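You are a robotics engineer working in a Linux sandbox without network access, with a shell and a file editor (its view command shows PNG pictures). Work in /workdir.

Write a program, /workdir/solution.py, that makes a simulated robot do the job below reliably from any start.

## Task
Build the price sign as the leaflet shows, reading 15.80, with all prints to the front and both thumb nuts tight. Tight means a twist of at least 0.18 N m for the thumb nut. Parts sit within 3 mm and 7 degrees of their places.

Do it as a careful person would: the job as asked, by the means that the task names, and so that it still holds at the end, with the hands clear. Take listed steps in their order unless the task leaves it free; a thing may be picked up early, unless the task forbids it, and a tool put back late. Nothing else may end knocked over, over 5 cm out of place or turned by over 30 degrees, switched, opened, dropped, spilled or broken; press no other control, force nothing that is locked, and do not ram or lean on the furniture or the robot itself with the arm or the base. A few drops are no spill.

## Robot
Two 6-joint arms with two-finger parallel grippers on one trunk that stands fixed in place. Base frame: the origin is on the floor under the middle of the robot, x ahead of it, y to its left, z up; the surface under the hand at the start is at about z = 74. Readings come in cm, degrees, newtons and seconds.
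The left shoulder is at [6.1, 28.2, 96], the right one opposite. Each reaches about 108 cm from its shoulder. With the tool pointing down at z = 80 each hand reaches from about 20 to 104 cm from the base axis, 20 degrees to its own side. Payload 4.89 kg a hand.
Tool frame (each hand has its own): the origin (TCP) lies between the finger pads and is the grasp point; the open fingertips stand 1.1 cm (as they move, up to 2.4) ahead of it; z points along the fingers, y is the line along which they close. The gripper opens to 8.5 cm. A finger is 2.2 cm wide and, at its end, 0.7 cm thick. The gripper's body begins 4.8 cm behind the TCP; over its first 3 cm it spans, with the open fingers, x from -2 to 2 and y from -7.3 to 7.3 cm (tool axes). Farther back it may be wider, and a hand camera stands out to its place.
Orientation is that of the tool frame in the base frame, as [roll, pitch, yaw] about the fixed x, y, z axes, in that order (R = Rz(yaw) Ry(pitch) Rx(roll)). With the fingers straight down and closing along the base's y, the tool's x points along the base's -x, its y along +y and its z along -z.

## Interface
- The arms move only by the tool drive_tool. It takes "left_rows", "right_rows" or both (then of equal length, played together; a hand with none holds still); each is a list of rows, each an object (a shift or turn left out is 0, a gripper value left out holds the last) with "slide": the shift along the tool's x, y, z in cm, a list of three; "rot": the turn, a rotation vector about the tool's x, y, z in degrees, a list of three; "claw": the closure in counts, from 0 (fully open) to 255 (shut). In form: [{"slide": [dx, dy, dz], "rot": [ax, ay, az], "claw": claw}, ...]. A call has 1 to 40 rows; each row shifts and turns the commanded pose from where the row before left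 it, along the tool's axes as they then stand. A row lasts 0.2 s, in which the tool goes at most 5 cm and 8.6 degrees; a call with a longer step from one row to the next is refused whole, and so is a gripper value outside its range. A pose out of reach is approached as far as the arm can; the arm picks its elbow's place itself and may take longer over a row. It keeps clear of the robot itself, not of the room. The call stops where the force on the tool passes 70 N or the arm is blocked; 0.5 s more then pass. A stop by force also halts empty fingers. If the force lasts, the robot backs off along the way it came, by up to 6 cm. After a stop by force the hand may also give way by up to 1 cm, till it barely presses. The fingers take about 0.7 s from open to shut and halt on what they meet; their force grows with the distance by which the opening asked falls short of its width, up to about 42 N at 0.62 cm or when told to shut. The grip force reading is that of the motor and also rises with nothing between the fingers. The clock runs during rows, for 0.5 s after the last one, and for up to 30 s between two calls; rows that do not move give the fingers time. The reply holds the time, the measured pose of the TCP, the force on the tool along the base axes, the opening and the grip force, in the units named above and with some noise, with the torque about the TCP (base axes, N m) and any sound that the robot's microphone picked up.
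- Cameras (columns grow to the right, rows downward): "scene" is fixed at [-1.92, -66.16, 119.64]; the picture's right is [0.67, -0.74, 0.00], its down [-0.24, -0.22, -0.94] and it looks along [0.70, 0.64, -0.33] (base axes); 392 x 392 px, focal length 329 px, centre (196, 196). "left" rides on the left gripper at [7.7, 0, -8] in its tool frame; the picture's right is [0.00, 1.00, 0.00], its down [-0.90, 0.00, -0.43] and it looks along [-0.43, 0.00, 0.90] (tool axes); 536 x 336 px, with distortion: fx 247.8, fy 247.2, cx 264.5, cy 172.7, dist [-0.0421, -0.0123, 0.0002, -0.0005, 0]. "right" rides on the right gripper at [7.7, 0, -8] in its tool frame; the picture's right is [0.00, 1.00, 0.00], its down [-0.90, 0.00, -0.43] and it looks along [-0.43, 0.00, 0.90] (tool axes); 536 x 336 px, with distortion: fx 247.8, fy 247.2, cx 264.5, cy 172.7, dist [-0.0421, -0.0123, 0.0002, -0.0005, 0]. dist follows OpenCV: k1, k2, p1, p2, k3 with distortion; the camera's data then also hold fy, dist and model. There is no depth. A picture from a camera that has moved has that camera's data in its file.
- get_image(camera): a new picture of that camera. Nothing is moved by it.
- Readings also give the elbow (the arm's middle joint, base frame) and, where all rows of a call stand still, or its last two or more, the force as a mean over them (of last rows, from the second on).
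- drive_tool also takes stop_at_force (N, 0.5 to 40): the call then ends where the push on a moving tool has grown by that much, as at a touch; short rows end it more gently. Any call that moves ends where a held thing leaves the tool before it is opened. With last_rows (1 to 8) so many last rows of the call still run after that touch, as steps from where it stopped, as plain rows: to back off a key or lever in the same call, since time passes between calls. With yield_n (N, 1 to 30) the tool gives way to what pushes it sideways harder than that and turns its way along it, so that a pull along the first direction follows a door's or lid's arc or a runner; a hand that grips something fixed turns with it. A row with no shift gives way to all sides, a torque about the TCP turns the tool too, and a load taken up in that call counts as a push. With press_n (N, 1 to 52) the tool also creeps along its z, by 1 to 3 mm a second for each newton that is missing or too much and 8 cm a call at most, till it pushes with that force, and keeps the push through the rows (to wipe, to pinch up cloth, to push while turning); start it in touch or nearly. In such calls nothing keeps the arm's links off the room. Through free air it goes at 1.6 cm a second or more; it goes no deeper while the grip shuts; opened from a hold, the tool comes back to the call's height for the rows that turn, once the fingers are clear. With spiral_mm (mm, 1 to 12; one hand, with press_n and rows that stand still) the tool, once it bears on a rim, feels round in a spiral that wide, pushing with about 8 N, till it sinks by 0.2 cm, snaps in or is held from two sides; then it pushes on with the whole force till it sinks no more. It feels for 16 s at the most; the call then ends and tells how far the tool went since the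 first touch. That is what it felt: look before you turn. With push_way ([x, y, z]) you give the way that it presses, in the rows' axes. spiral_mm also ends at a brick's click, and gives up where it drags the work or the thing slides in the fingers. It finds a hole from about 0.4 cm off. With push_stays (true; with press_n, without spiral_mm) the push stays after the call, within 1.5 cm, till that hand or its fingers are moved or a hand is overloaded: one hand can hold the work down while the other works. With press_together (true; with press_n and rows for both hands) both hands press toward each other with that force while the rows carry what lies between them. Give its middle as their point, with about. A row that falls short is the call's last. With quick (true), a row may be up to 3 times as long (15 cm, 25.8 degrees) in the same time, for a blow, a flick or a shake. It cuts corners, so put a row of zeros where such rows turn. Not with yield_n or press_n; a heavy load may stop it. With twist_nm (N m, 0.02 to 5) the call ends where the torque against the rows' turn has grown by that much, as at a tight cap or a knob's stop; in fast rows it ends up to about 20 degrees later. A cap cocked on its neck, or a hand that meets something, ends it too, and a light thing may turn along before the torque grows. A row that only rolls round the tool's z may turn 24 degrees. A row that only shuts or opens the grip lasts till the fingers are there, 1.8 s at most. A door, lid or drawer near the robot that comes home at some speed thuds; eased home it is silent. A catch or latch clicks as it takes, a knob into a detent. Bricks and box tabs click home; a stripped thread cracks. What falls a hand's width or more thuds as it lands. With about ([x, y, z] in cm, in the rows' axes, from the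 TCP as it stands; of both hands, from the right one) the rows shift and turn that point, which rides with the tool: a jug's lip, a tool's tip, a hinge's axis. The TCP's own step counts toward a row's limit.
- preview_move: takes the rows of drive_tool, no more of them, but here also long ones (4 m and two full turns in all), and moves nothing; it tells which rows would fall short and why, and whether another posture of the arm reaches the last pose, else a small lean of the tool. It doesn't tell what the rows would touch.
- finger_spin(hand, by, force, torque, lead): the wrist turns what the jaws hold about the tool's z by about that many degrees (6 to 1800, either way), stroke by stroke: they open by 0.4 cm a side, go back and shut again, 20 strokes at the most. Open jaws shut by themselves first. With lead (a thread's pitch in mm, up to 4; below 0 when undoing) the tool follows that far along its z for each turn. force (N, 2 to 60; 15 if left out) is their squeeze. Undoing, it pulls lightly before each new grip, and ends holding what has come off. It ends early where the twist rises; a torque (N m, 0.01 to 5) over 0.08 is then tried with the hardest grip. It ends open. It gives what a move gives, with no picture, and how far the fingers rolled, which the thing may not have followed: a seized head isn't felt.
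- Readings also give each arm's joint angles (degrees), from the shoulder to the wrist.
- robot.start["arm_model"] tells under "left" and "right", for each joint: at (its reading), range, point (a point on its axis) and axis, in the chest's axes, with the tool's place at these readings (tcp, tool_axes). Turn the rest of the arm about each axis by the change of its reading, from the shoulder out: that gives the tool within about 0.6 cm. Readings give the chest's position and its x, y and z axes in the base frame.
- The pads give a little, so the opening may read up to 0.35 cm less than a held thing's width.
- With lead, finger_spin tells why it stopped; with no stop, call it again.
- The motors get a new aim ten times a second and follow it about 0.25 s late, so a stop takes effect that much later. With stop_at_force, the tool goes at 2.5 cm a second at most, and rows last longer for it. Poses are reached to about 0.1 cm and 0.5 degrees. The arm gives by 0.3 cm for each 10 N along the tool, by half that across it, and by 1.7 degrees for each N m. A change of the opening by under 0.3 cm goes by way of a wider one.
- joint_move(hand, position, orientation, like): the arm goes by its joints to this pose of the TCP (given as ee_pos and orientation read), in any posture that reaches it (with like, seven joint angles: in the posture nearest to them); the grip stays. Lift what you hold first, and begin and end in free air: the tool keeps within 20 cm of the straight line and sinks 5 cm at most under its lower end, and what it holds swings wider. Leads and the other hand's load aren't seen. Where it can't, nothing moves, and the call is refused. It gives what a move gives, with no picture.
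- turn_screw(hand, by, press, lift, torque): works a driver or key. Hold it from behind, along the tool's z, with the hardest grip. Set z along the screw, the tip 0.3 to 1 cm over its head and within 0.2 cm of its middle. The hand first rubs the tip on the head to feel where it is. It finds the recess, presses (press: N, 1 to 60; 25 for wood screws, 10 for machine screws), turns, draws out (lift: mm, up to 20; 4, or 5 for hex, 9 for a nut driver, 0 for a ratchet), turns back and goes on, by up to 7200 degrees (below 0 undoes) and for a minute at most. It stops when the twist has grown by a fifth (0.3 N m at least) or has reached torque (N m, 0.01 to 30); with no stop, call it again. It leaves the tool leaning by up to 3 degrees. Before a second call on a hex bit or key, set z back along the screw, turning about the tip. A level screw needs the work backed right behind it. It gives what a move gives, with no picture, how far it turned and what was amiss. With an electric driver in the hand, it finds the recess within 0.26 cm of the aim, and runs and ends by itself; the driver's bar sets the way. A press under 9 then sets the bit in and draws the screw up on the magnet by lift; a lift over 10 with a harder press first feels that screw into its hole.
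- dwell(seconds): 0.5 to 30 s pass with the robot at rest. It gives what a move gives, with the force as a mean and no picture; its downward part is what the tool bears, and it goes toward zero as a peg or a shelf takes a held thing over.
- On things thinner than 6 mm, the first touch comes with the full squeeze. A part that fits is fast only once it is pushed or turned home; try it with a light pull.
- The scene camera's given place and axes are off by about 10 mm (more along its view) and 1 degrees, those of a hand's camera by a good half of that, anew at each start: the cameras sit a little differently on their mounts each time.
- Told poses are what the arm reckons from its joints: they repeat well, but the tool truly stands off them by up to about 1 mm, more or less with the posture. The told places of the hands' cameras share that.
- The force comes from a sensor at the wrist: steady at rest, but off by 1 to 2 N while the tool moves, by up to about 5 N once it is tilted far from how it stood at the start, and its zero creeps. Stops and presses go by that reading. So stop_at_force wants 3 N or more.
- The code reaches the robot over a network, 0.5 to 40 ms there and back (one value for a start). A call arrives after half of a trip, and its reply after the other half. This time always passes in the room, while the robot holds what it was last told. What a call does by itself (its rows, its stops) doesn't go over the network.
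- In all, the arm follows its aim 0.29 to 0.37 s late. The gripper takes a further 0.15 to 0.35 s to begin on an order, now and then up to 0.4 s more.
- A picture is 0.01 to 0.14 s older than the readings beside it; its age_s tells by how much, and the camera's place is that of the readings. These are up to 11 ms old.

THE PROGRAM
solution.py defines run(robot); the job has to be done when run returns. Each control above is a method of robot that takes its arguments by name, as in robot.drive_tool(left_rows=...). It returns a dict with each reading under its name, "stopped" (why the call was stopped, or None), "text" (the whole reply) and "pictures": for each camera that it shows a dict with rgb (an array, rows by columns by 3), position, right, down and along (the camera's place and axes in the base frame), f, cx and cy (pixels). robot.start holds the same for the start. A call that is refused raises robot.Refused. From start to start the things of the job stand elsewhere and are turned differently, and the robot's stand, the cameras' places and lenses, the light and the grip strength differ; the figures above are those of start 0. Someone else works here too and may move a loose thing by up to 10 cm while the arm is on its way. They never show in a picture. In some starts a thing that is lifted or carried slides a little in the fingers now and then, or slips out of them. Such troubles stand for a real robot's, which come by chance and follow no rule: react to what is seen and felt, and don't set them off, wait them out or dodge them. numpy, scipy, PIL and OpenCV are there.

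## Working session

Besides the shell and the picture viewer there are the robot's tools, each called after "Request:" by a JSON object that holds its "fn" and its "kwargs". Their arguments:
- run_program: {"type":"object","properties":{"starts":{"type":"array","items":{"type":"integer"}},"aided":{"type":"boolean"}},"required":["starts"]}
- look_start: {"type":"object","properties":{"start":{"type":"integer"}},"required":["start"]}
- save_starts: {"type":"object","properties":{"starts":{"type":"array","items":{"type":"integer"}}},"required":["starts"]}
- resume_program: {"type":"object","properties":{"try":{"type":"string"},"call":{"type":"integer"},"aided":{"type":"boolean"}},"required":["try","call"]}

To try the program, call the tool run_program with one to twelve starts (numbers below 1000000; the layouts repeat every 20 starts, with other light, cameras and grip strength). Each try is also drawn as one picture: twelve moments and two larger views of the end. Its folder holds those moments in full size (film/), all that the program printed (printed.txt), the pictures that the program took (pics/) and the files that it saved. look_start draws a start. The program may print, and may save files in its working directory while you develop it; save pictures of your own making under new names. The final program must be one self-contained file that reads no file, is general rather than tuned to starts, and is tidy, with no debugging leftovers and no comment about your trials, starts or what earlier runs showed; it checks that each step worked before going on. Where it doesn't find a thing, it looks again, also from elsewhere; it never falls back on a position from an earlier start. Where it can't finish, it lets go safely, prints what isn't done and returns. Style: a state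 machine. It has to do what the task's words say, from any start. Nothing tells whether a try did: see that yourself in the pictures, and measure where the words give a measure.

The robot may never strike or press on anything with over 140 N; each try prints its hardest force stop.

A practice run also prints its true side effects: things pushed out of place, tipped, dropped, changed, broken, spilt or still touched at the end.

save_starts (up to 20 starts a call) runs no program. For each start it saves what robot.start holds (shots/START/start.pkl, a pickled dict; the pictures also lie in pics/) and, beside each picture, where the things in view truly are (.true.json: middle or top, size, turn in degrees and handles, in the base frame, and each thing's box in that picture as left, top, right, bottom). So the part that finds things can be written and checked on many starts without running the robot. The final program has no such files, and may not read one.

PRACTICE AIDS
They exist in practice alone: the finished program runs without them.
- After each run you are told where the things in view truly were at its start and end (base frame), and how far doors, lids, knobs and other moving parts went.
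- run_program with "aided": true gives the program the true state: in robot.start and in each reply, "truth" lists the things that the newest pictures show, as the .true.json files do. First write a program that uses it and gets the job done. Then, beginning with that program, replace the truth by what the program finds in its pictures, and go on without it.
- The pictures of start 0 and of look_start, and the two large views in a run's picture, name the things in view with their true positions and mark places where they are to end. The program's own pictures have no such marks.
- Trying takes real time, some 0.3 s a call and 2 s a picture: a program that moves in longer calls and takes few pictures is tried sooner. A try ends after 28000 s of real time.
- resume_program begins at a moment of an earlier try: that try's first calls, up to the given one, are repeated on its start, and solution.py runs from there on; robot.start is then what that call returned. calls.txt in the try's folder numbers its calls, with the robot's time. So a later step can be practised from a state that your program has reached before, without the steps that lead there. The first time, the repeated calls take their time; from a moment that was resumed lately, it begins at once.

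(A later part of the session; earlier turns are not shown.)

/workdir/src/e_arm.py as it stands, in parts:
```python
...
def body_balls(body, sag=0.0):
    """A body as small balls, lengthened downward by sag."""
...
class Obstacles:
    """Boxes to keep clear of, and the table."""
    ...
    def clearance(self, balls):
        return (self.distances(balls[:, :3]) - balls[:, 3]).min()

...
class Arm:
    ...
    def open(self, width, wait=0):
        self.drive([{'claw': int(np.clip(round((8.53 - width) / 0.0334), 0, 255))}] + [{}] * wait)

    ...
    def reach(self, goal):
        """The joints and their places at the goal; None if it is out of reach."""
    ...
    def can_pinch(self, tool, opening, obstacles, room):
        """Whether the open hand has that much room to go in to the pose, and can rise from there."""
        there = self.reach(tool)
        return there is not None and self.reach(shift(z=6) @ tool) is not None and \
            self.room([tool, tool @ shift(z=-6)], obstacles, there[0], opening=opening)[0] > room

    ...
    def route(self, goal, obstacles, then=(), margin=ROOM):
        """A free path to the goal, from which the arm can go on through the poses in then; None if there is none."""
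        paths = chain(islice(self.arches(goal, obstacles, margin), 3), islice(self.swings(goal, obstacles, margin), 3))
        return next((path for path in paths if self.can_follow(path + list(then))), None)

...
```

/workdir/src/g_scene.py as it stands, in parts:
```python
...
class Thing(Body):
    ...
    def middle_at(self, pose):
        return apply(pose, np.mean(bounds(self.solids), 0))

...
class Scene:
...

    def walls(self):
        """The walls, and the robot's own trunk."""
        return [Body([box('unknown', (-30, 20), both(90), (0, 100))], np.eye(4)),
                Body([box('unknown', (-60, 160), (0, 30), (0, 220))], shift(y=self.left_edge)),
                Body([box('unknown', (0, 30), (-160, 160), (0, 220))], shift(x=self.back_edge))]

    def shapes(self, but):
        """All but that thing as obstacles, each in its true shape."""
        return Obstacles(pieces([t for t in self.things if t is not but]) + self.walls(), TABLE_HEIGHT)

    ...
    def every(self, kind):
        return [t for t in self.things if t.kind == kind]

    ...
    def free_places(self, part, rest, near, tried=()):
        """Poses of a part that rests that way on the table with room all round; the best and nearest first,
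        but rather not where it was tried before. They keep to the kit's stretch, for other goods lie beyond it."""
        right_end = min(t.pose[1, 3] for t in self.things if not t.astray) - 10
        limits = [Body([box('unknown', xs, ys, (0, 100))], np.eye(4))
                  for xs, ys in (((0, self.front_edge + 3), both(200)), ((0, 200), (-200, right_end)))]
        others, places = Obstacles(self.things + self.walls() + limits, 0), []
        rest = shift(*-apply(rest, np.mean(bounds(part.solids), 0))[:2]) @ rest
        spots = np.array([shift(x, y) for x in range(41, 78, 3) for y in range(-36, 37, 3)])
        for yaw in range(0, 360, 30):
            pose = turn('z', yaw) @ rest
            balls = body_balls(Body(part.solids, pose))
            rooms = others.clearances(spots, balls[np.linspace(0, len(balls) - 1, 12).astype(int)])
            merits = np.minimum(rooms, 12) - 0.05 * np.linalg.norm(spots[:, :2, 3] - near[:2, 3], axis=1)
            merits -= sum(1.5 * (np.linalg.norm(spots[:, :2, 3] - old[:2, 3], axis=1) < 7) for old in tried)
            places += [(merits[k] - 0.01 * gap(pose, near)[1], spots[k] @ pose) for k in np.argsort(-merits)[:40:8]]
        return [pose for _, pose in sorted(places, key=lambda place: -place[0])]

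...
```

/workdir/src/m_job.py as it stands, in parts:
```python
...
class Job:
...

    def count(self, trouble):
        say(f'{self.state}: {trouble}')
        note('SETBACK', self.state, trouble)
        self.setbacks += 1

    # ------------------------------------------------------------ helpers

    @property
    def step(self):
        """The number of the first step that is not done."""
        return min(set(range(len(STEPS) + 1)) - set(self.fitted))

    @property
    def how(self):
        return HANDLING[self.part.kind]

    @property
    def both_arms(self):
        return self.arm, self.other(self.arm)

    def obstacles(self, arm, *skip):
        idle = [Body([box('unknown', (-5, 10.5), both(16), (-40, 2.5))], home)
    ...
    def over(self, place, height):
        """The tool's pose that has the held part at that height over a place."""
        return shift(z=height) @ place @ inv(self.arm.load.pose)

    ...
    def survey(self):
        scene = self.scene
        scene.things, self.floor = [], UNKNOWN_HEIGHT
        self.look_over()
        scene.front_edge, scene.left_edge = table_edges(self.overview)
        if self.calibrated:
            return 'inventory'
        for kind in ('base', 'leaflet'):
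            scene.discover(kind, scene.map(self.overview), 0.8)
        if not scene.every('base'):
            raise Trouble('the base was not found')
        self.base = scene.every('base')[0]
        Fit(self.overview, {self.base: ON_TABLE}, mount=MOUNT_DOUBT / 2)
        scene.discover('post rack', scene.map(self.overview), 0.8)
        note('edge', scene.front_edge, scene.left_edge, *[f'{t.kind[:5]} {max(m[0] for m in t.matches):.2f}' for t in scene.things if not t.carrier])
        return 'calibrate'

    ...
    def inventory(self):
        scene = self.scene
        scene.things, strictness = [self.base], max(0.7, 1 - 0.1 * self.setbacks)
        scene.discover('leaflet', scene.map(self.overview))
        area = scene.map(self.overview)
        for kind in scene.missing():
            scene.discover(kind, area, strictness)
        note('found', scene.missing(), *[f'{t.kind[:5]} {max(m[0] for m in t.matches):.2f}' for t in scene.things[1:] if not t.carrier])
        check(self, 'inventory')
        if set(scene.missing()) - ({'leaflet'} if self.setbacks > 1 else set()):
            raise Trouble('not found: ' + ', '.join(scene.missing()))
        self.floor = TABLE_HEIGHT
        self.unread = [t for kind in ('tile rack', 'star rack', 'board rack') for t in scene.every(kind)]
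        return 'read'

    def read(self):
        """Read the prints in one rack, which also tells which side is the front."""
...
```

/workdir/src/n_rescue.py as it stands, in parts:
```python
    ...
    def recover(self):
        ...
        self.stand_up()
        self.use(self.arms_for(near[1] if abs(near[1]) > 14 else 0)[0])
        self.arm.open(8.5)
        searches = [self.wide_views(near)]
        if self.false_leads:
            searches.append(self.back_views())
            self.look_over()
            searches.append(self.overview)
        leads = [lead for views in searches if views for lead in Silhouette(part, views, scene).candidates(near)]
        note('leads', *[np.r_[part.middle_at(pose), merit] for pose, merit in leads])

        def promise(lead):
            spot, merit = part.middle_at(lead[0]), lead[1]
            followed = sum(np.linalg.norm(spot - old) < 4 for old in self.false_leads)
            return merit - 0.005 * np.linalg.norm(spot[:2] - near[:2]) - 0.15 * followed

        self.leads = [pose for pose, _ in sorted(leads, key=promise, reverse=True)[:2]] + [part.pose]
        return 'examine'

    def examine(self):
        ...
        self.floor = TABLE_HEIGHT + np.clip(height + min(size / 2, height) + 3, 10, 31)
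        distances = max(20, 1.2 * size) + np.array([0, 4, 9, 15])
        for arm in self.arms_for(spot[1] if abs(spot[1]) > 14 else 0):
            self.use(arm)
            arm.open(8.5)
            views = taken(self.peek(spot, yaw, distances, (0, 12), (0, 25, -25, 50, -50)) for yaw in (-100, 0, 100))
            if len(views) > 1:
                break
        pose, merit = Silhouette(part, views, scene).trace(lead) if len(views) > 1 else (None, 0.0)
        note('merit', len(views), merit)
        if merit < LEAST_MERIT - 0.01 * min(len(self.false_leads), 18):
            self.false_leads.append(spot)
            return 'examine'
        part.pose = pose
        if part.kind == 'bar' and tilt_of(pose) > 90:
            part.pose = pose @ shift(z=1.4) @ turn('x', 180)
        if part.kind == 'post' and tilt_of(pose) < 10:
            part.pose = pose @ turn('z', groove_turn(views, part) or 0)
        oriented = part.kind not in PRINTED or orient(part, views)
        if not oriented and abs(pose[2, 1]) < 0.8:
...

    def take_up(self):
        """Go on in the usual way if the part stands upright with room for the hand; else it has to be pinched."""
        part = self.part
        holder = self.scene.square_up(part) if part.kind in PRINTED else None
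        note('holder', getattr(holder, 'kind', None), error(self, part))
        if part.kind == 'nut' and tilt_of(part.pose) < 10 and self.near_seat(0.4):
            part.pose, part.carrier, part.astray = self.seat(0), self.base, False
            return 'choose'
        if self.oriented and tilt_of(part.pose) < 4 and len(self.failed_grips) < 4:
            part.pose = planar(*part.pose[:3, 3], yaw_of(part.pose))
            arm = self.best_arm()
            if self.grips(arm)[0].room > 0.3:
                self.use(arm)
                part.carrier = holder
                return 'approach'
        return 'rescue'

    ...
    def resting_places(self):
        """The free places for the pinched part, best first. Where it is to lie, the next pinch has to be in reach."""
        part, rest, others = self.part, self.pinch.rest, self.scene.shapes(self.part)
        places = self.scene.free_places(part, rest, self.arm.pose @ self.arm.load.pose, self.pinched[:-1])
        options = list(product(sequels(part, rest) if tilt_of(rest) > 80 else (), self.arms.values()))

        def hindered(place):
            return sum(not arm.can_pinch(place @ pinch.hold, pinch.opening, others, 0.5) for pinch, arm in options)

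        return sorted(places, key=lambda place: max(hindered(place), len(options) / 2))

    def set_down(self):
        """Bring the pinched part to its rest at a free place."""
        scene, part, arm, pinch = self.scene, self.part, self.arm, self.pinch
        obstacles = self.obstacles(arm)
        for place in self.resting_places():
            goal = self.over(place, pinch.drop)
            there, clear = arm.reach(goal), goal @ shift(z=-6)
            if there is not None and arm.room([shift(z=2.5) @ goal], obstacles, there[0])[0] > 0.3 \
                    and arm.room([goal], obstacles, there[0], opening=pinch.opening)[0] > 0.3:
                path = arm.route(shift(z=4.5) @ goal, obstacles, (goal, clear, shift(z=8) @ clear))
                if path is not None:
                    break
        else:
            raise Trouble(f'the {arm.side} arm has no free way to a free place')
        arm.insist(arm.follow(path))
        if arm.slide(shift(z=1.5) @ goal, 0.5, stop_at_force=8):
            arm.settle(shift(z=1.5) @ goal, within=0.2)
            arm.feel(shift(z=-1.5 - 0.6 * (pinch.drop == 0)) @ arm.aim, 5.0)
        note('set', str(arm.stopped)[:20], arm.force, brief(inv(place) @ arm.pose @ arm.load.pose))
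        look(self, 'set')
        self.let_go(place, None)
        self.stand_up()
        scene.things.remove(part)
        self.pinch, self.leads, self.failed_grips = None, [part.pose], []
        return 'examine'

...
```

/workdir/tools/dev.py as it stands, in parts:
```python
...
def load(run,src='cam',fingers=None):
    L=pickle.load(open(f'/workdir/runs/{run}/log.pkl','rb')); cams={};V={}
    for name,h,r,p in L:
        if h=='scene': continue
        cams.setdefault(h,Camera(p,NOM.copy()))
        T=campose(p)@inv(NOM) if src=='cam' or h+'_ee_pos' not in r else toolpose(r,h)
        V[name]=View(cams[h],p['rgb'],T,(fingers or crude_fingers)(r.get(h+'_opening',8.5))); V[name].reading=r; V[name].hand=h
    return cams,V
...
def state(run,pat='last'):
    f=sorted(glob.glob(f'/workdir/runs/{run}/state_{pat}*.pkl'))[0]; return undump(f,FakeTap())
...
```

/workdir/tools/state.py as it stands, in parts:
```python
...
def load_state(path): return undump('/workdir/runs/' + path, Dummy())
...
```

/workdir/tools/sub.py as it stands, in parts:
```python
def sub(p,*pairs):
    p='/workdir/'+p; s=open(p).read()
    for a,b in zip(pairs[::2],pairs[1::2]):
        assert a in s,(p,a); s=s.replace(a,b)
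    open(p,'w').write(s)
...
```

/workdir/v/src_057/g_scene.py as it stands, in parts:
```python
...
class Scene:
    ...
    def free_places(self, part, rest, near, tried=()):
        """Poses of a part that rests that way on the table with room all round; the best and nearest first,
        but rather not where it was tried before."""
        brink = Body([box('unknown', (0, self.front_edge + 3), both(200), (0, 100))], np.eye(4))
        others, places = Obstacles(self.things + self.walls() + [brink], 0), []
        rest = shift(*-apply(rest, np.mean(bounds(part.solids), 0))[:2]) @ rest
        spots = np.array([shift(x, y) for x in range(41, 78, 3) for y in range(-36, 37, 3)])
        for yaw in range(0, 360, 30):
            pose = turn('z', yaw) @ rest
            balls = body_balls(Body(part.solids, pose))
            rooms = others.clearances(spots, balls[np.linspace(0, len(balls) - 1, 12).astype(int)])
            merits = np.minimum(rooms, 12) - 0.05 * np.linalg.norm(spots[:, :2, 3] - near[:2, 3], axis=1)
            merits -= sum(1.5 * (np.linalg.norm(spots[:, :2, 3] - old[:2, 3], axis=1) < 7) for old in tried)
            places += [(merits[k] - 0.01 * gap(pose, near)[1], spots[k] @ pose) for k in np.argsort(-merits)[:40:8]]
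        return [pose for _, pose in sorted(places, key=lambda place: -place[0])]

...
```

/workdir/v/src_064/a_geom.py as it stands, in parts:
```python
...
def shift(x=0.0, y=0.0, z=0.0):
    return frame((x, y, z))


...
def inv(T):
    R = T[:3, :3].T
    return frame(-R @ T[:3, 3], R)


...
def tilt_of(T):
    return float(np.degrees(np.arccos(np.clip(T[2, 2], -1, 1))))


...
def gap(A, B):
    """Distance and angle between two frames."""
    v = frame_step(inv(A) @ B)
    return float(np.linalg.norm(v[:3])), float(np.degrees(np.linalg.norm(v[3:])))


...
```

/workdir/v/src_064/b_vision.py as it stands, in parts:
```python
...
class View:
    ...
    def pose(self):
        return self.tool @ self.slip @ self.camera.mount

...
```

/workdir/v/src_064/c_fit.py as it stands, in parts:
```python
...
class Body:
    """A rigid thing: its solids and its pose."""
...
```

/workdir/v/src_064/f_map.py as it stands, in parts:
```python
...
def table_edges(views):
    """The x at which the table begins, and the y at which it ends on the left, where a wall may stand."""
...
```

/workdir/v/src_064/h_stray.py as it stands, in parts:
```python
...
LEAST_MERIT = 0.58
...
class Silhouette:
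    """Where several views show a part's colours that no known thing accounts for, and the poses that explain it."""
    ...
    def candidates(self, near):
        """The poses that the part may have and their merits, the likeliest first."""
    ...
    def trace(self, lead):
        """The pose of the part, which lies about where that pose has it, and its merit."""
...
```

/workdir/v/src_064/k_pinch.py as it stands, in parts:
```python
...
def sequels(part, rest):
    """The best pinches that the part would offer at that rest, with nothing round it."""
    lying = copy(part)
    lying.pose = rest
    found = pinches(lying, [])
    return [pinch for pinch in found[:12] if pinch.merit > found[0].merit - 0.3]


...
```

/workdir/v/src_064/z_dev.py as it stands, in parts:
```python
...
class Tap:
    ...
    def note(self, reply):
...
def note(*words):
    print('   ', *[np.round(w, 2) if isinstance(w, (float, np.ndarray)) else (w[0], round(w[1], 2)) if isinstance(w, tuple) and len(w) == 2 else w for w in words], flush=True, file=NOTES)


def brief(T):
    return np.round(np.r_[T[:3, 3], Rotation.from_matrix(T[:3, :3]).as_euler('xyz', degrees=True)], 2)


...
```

```bash
cd /workdir && cat > /tmp/e3.py <<'E'
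exec(open('/workdir/tools/sub.py').read())
sub('src/m_job.py', """        scene.things, strictness = [self.base], max(0.7, 1 - 0.1 * self.setbacks)
""", """        scene.things, strictness = [self.base], max(0.7, 1 - 0.1 * self.setbacks)
        scene.front_edge, scene.left_edge = table_edges(self.overview)
""")
sub('src/m_job.py', """        scene.front_edge, scene.left_edge = table_edges(self.overview)
        if self.calibrated:
            return 'inventory'
""", """        if self.calibrated:
            return 'inventory'
        scene.front_edge, scene.left_edge = table_edges(self.overview)
""")
sub('src/g_scene.py', """    def walls(self):
""", """    @property
    def right_end(self):
        \"\"\"The y at which the kit's stretch of the table ends; other goods lie beyond it.\"\"\"
        return min(t.pose[1, 3] for t in self.things if not t.astray) - 10

    def walls(self):
""")
sub('src/g_scene.py', """but rather not where it was tried before. They keep to the kit's stretch, for other goods lie beyond it.\"\"\"
        right_end = min(t.pose[1, 3] for t in self.things if not t.astray) - 10
""", """but rather not where it was tried before.\"\"\"
""")
sub('src/g_scene.py', "(-200, right_end)", "(-200, self.right_end)")
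sub('src/g_scene.py', """            places += [(merits[k] - 0.01 * gap(pose, near)[1], spots[k] @ pose) for k in np.argsort(-merits)[:40:8]]
""", """            places += [(merits[k] - 0.01 * gap(pose, near)[1], spots[k] @ pose) for k in np.argsort(-merits)[::4]
                       if rooms[k] > 1.5]
""")
sub('src/n_rescue.py', """        leads = [lead for views in searches if views for lead in Silhouette(part, views, scene).candidates(near)]
""", """        leads = [lead for views in searches if views for lead in Silhouette(part, views, scene).candidates(near)]
        leads.append((part.pose, LEAST_MERIT))
""")
sub('src/n_rescue.py', "reverse=True)[:2]] + [part.pose]", "reverse=True)[:3]]")
sub('src/n_rescue.py', """        pose, merit = Silhouette(part, views, scene).trace(lead) if len(views) > 1 else (None, 0.0)
        note('merit', len(views), merit)
        if merit < LEAST_MERIT - 0.01 * min(len(self.false_leads), 18):
""", """        pose, merit = Silhouette(part, views, scene).trace(lead) if len(views) > 1 else (lead, 0.0)
        note('merit', len(views), merit)
        if not self.believable(part.middle_at(pose), merit):
""")
sub('src/n_rescue.py', """    def take_up(self):
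""", """    def believable(self, spot, merit):
        \"\"\"Whether what was traced at that spot is the part. It takes less with each false lead, but more among
        the other goods; and a like part that is known to be there is not the one.\"\"\"
        if any(np.linalg.norm(twin.middle - spot) < 0.6 for twin in self.scene.every(self.part.kind)):
            return False
        return merit > LEAST_MERIT + (0.05 if spot[1] < self.scene.right_end else -0.01 * len(self.false_leads[:18]))

    def take_up(self):
""")
sub('src/n_rescue.py', """        \"\"\"The free places for the pinched part, best first. Where it is to lie, the next pinch has to be in reach.\"\"\"
        part, rest, others = self.part, self.pinch.rest, self.scene.shapes(self.part)
        places = self.scene.free_places(part, rest, self.arm.pose @ self.arm.load.pose, self.pinched[:-1])
        options = list(product(sequels(part, rest) if tilt_of(rest) > 80 else (), self.arms.values()))

        def hindered(place):
            return sum(not arm.can_pinch(place @ pinch.hold, pinch.opening, others, 0.5) for pinch, arm in options)

        return sorted(places, key=lambda place: max(hindered(place), len(options) / 2))
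""", """        \"\"\"The free places for the pinched part that leave the hand room, best first, and last where it lay.
        Where it is to lie, the next pinch has to be in reach.\"\"\"
        part, arm, pinch = self.part, self.arm, self.pinch
        obstacles, others = self.obstacles(arm), self.scene.shapes(part)
        options = list(product(sequels(part, pinch.rest) if tilt_of(pinch.rest) > 80 else (), self.both_arms))

        def roomy(place):
            goal = self.over(place, pinch.drop)
            return arm.can_pinch(goal, pinch.opening, obstacles, 0.3) and \\
                arm.room([shift(z=2.5) @ goal], obstacles, arm.reach(goal)[0])[0] > 0.3

        def hindered(place):
            return sum(not hand.can_pinch(place @ then.hold, then.opening, others, 0.5) for then, hand in options)

        places = self.scene.free_places(part, pinch.rest, arm.pose @ arm.load.pose, self.pinched[:-1])
        places = sorted(islice(filter(roomy, places), 40), key=lambda place: max(hindered(place), len(options) / 2))
        return places + [self.pinched[-1] @ inv(pinch.hold)]
""")
sub('src/n_rescue.py', """            there, clear = arm.reach(goal), goal @ shift(z=-6)
            if there is not None and arm.room([shift(z=2.5) @ goal], obstacles, there[0])[0] > 0.3 \\
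                    and arm.room([goal], obstacles, there[0], opening=pinch.opening)[0] > 0.3:
                path = arm.route(shift(z=4.5) @ goal, obstacles, (goal, clear, shift(z=8) @ clear))
                if path is not None:
                    break
""", """            clear = goal @ shift(z=-6)
            path = arm.route(shift(z=4.5) @ goal, obstacles, (goal, clear, shift(z=8) @ clear))
            if path is not None:
                break
""")
E
python3 /tmp/e3.py; cat > /tmp/t7.py <<'E'
exec(open('/workdir/tools/state.py').read())
import time
NOTES = open('/dev/null', 'w')
files = ['068_start292/state_set_down_159.pkl'] + [f[len('/workdir/runs/'):] for f in sorted(glob.glob('/workdir/runs/06[48]*/state_set_down_*.pkl'))[::3]]
for f in files:
    job = load_state(f)
    if job.arm.load is None: continue
    arm, pinch, part = job.arm, job.pinch, job.part
    t = time.time(); places = job.resting_places(); t = time.time() - t
    ob = job.obstacles(arm)
    for k, place in enumerate(places):
        if arm.route(shift(z=4.5) @ job.over(place, pinch.drop), ob) is not None: break
    else: k = -1
    back = arm.route(shift(z=4.5) @ job.over(places[-1], pinch.drop), ob) is not None
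    room = Obstacles(job.scene.things, 0).clearance(body_balls(Body(part.solids, place)))
    print(f, part.name, arm.side, len(places), f'{t:.1f}s', k, brief(place)[[0, 1, 5]], f'room {room:.1f}', 'back', back)
E
timeout 560 python3 /tmp/t7.py
```

```text
068_start292/state_set_down_159.pkl 1 left 8 1.3s 0 [55.99  3.   90.  ] room 2.8 back True
064_start281/state_set_down_137.pkl 5 right 41 0.6s 0 [ 41.   -30.01 180.  ] room 9.4 back True
064_start281/state_set_down_463.pkl unit left 41 0.5s 0 [ 41.01 -33.   -90.  ] room 10.2 back True
064_start282/state_set_down_861.pkl 0 right 36 1.5s 0 [ 41.01   9.   -60.  ] room 12.4 back True
064_start284/state_set_down_830.pkl nut left 41 0.7s 0 [59.  9. 30.] room 12.4 back True
064_start286/state_set_down_218.pkl 0 left 41 0.5s 0 [ 46.99  15.   120.  ] room 8.7 back True
064_start287/state_set_down_597.pkl unit left 41 3.7s 0 [ 60.25 -20.98   0.  ] room 11.7 back True
064_start288/state_set_down_1403.pkl nut right 41 0.4s 0 [  47.    3. -120.] room 12.4 back True
064_start288/state_set_down_418.pkl post right 41 0.4s 0 [ 41. -30.   0.] room 12.0 back True
068_start227/state_set_down_436.pkl unit left 15 2.2s 0 [50.  24.5  0. ] room 4.1 back True
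068_start228/state_set_down_387.pkl 8 right 41 3.4s 0 [  39.25  -26.97 -150.  ] room 10.7 back True
068_start228/state_set_down_481.pkl 8 right 41 0.6s 0 [ 40.99 -21.    90.  ] room 11.0 back True
068_start291/state_set_down_1000.pkl rail right 41 0.3s 0 [ 44.   0. -90.] room 12.9 back True
068_start291/state_set_down_1169.pkl nut right 41 0.4s 0 [ 53. -21. 120.] room 12.9 back True
068_start292/state_set_down_130.pkl 1 left 41 3.6s 0 [ 60.25  -3.03 -30.  ] room 5.7 back True
068_start292/state_set_down_165.pkl 1 left 8 1.2s 0 [55.99  3.   90.  ] room 2.8 back True
068_start292/state_set_down_174.pkl 1 left 8 1.2s 0 [55.99  3.   90.  ] room 2.8 back True
068_start292/state_set_down_183.pkl 1 left 8 1.2s 0 [55.99  3.   90.  ] room 2.8 back True
068_start292/state_set_down_192.pkl 1 left 8 1.3s 0 [55.99  3.   90.  ] room 2.8 back True
068_start293/state_set_down_323.pkl unit left 41 1.4s 0 [41.   12.01 30.  ] room 8.6 back True
068_start293/state_set_down_535.pkl post right 41 0.4s 0 [  44.  -18. -150.] room 8.7 back True
068_start294/state_set_down_164.pkl . left 41 0.5s 0 [ 44.    14.99 180.  ] room 12.8 back True
068_start294/state_set_down_323.pkl 8 left 41 3.5s 0 [41.  18.5  0. ] room 14.3 back True
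068_start294/state_set_down_423.pkl 8 left 41 0.6s 0 [ 41.01  15.   -90.  ] room 15.8 back True
068_start294/state_set_down_609.pkl 0 left 41 3.5s 0 [39.25 17.98  0.  ] room 13.4 back True
068_start295/state_set_down_110.pkl 1 left 41 3.9s 0 [ 53.    39.49 180.  ] room 7.2 back True<sys>:0: UserWarning: Gimbal lock detected. Setting third angle to zero since it is not possible to uniquely determine all angles.
```

```bash
cd /workdir && cat > /tmp/e4.py <<'E'
exec(open('/workdir/tools/sub.py').read())
sub('src/n_rescue.py', """        return merit > LEAST_MERIT + (0.05 if spot[1] < self.scene.right_end else -0.01 * len(self.false_leads[:18]))
""", """        if spot[1] < self.scene.right_end:
            return merit > LEAST_MERIT + 0.05
        return merit > LEAST_MERIT - 0.01 * min(len(self.false_leads), 18)
""")
E
python3 /tmp/e4.py; ls runs/068_start295/state_recover_*; ./build.sh 068_start295/state_recover_515.pkl "job.step > 4" drops.py
```

```text
runs/068_start295/state_recover_242.pkl
runs/068_start295/state_recover_336.pkl
runs/068_start295/state_recover_377.pkl
runs/068_start295/state_recover_446.pkl
runs/068_start295/state_recover_515.pkl
runs/068_start295/state_recover_81.pkl
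```

Request:
{"fn": "resume_program", "kwargs": {"try": "068_start295", "call": 515, "aided": true}}

```text
start 295: the program ran to its end; ended at 2105 s after 885 calls; force stops 0; side effects: none; picture: runs/069_start295/film.png
truly, at the start (base frame, cm): sign base middle [57.1, 7.7, 76.2], turned -81.0 degrees; number one tile middle [36.9, 29.4, 78.3], turned -112.0 degrees; number five tile middle [64.0, 33.4, 78.3], turned -92.0 degrees; decimal point tile middle [34.4, 23.2, 78.3], turned -112.0 degrees; number eight tile middle [64.8, 53.2, 78.3], turned -92.0 degrees; number zero tile middle [39.4, 35.5, 78.3], turned -112.0 degrees; unit tile middle [64.6, 46.6, 78.3], turned -92.0 degrees; grooved post middle [47.9, -29.2, 84.0], turned -53.0 degrees; grooved post middle [52.1, -34.8, 84.0], turned 127.0 degrees; middle bar middle [36.5, 3.5, 74.7], turned -84.0 degrees; name board middle [73.1, -24.6, 78.4], turned -71.0 degrees; top rail middle [73.4, 8.1, 75.3], turned 66.0 degrees; offer star middle [77.6, 37.6, 79.2], turned -75.0 degrees; thumb nut middle [43.0, -1.3, 74.8], turned -33.0 degrees; thumb nut middle [53.9, -11.9, 74.8], turned -166.0 degrees; number six tile middle [41.8, 41.6, 78.3], turned -112.0 degrees
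truly, at the end (base frame, cm): sign base middle [57.1, 7.7, 76.2], turned -81.0 degrees; number one tile middle [55.5, 17.4, 79.1], turned -81.0 degrees; number five tile middle [56.1, 13.4, 79.1], turned -81.0 degrees; decimal point tile middle [56.6, 10.3, 79.1], turned -81.0 degrees; number eight tile middle [57.1, 7.0, 79.1], turned -81.0 degrees; number zero tile middle [57.8, 3.0, 79.1], turned -81.0 degrees; unit tile middle [64.6, 46.6, 78.3], turned -92.0 degrees; grooved post middle [47.9, -29.2, 84.0], turned -53.0 degrees; grooved post middle [52.1, -34.8, 84.0], turned 127.0 degrees; middle bar middle [28.7, 7.5, 74.7], turned -83.0 degrees; name board middle [73.1, -24.6, 78.4], turned -71.0 degrees; top rail middle [73.4, 8.1, 75.3], turned 66.0 degrees; offer star middle [77.6, 37.6, 79.2], turned -75.0 degrees; thumb nut middle [43.0, -1.3, 74.8], turned -33.0 degrees; thumb nut middle [53.9, -11.9, 74.8], turned -166.0 degrees; near tile holder middle [38.2, 32.4, 75.0], turned -112.0 degrees
examine: the 8 was not found
TRACED 635 8 at [56.8 15.8 80. ] tilt 30 False err [ 0.33 -0.23 -1.06] tilt 21
rescue: the fingers did not close on the 8
TRACED 700 8 at [64.2 39.9 77.5] tilt 0 False err [ -7.14 -24.27   1.42] tilt 21
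drag: no hand has a free way to the 8
examine: the 8 was not found
TRACED 834 8 at [56.8 15.5 79.7] tilt 29 False err [ 0.33  0.14 -0.84] tilt 21
rescue: the fingers did not close on the 8
examine: the 8 was not found
TRACED 964 8 at [41.9 41.6 77.5] tilt 180 True err [ 15.23 -26.01   1.42] tilt 21
drag: no hand has a free way to the 8
TRACED 1029 8 at [56.7 16.  80.1] tilt 28 False err [ 0.38 -0.43 -1.17] tilt 21
rescue: the fingers did not close on the 8
TRACED 1088 8 at [55.6 12.6 81.3] tilt 6 False err [ 1.48  3.05 -2.35] tilt 21
rescue: the fingers did not close on the 8
TRACED 1150 8 at [56.8 15.5 80.7] tilt 152 False err [ 0.3   0.11 -1.78] tilt 21
EVENT 1160 rescue 8 lifted: 1  err -0.01 -0.34 0.00 yaw 0.0 tilt 7 [75.6, 82.6] open 3.44
EVENT 1160 rescue 8 lifted: 5  err -0.06 -0.37 0.00 yaw 0.0 tilt 7 [75.6, 82.6] open 3.44
TRACED 1181 8 at [44.  13.6 74.4] tilt 90 False err [ 0.01  0.03 -0.  ] tilt 90
TRACED 1217 8 at [50.1 32.9 77.5] tilt 180 True err [-0.09  0.06  0.02] tilt 180
TRACED 1248 8 at [50.  33.  74.4] tilt 90 False err [-0.01 -0.03 -0.  ] tilt 90
TRACED 1285 8 at [53.  35.9 77.5] tilt 0 True err [-0.04  0.    0.02] tilt 0
EVENT 1298 carry 8 carried: 8 held err -0.01 0.00 -0.45 yaw 0.2 tilt 0 [85.8, 92.8] open 0.88
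inspect: the 1 is askew
inspect: the 5 is askew
Not done; still to be fitted: unit, post, post, bar, board, rail, nut, nut, star
step 5 calls 1400 pictures 219 real 873 own 132 clock 2104.8
```

```bash
cd /workdir && cat > /tmp/e5.py <<'E'
exec(open('/workdir/tools/sub.py').read())
sub('src/n_rescue.py', """        if any(np.linalg.norm(twin.middle - spot) < 0.6 for twin in self.scene.every(self.part.kind)):
""", """        if any((np.abs(twin.middle - spot) < (0.6, 0.6, 1.5)).all() for twin in self.scene.every(self.part.kind)):
""")
E
python3 /tmp/e5.py; ./build.sh '' False drops.py
```

```text
(no output)
```

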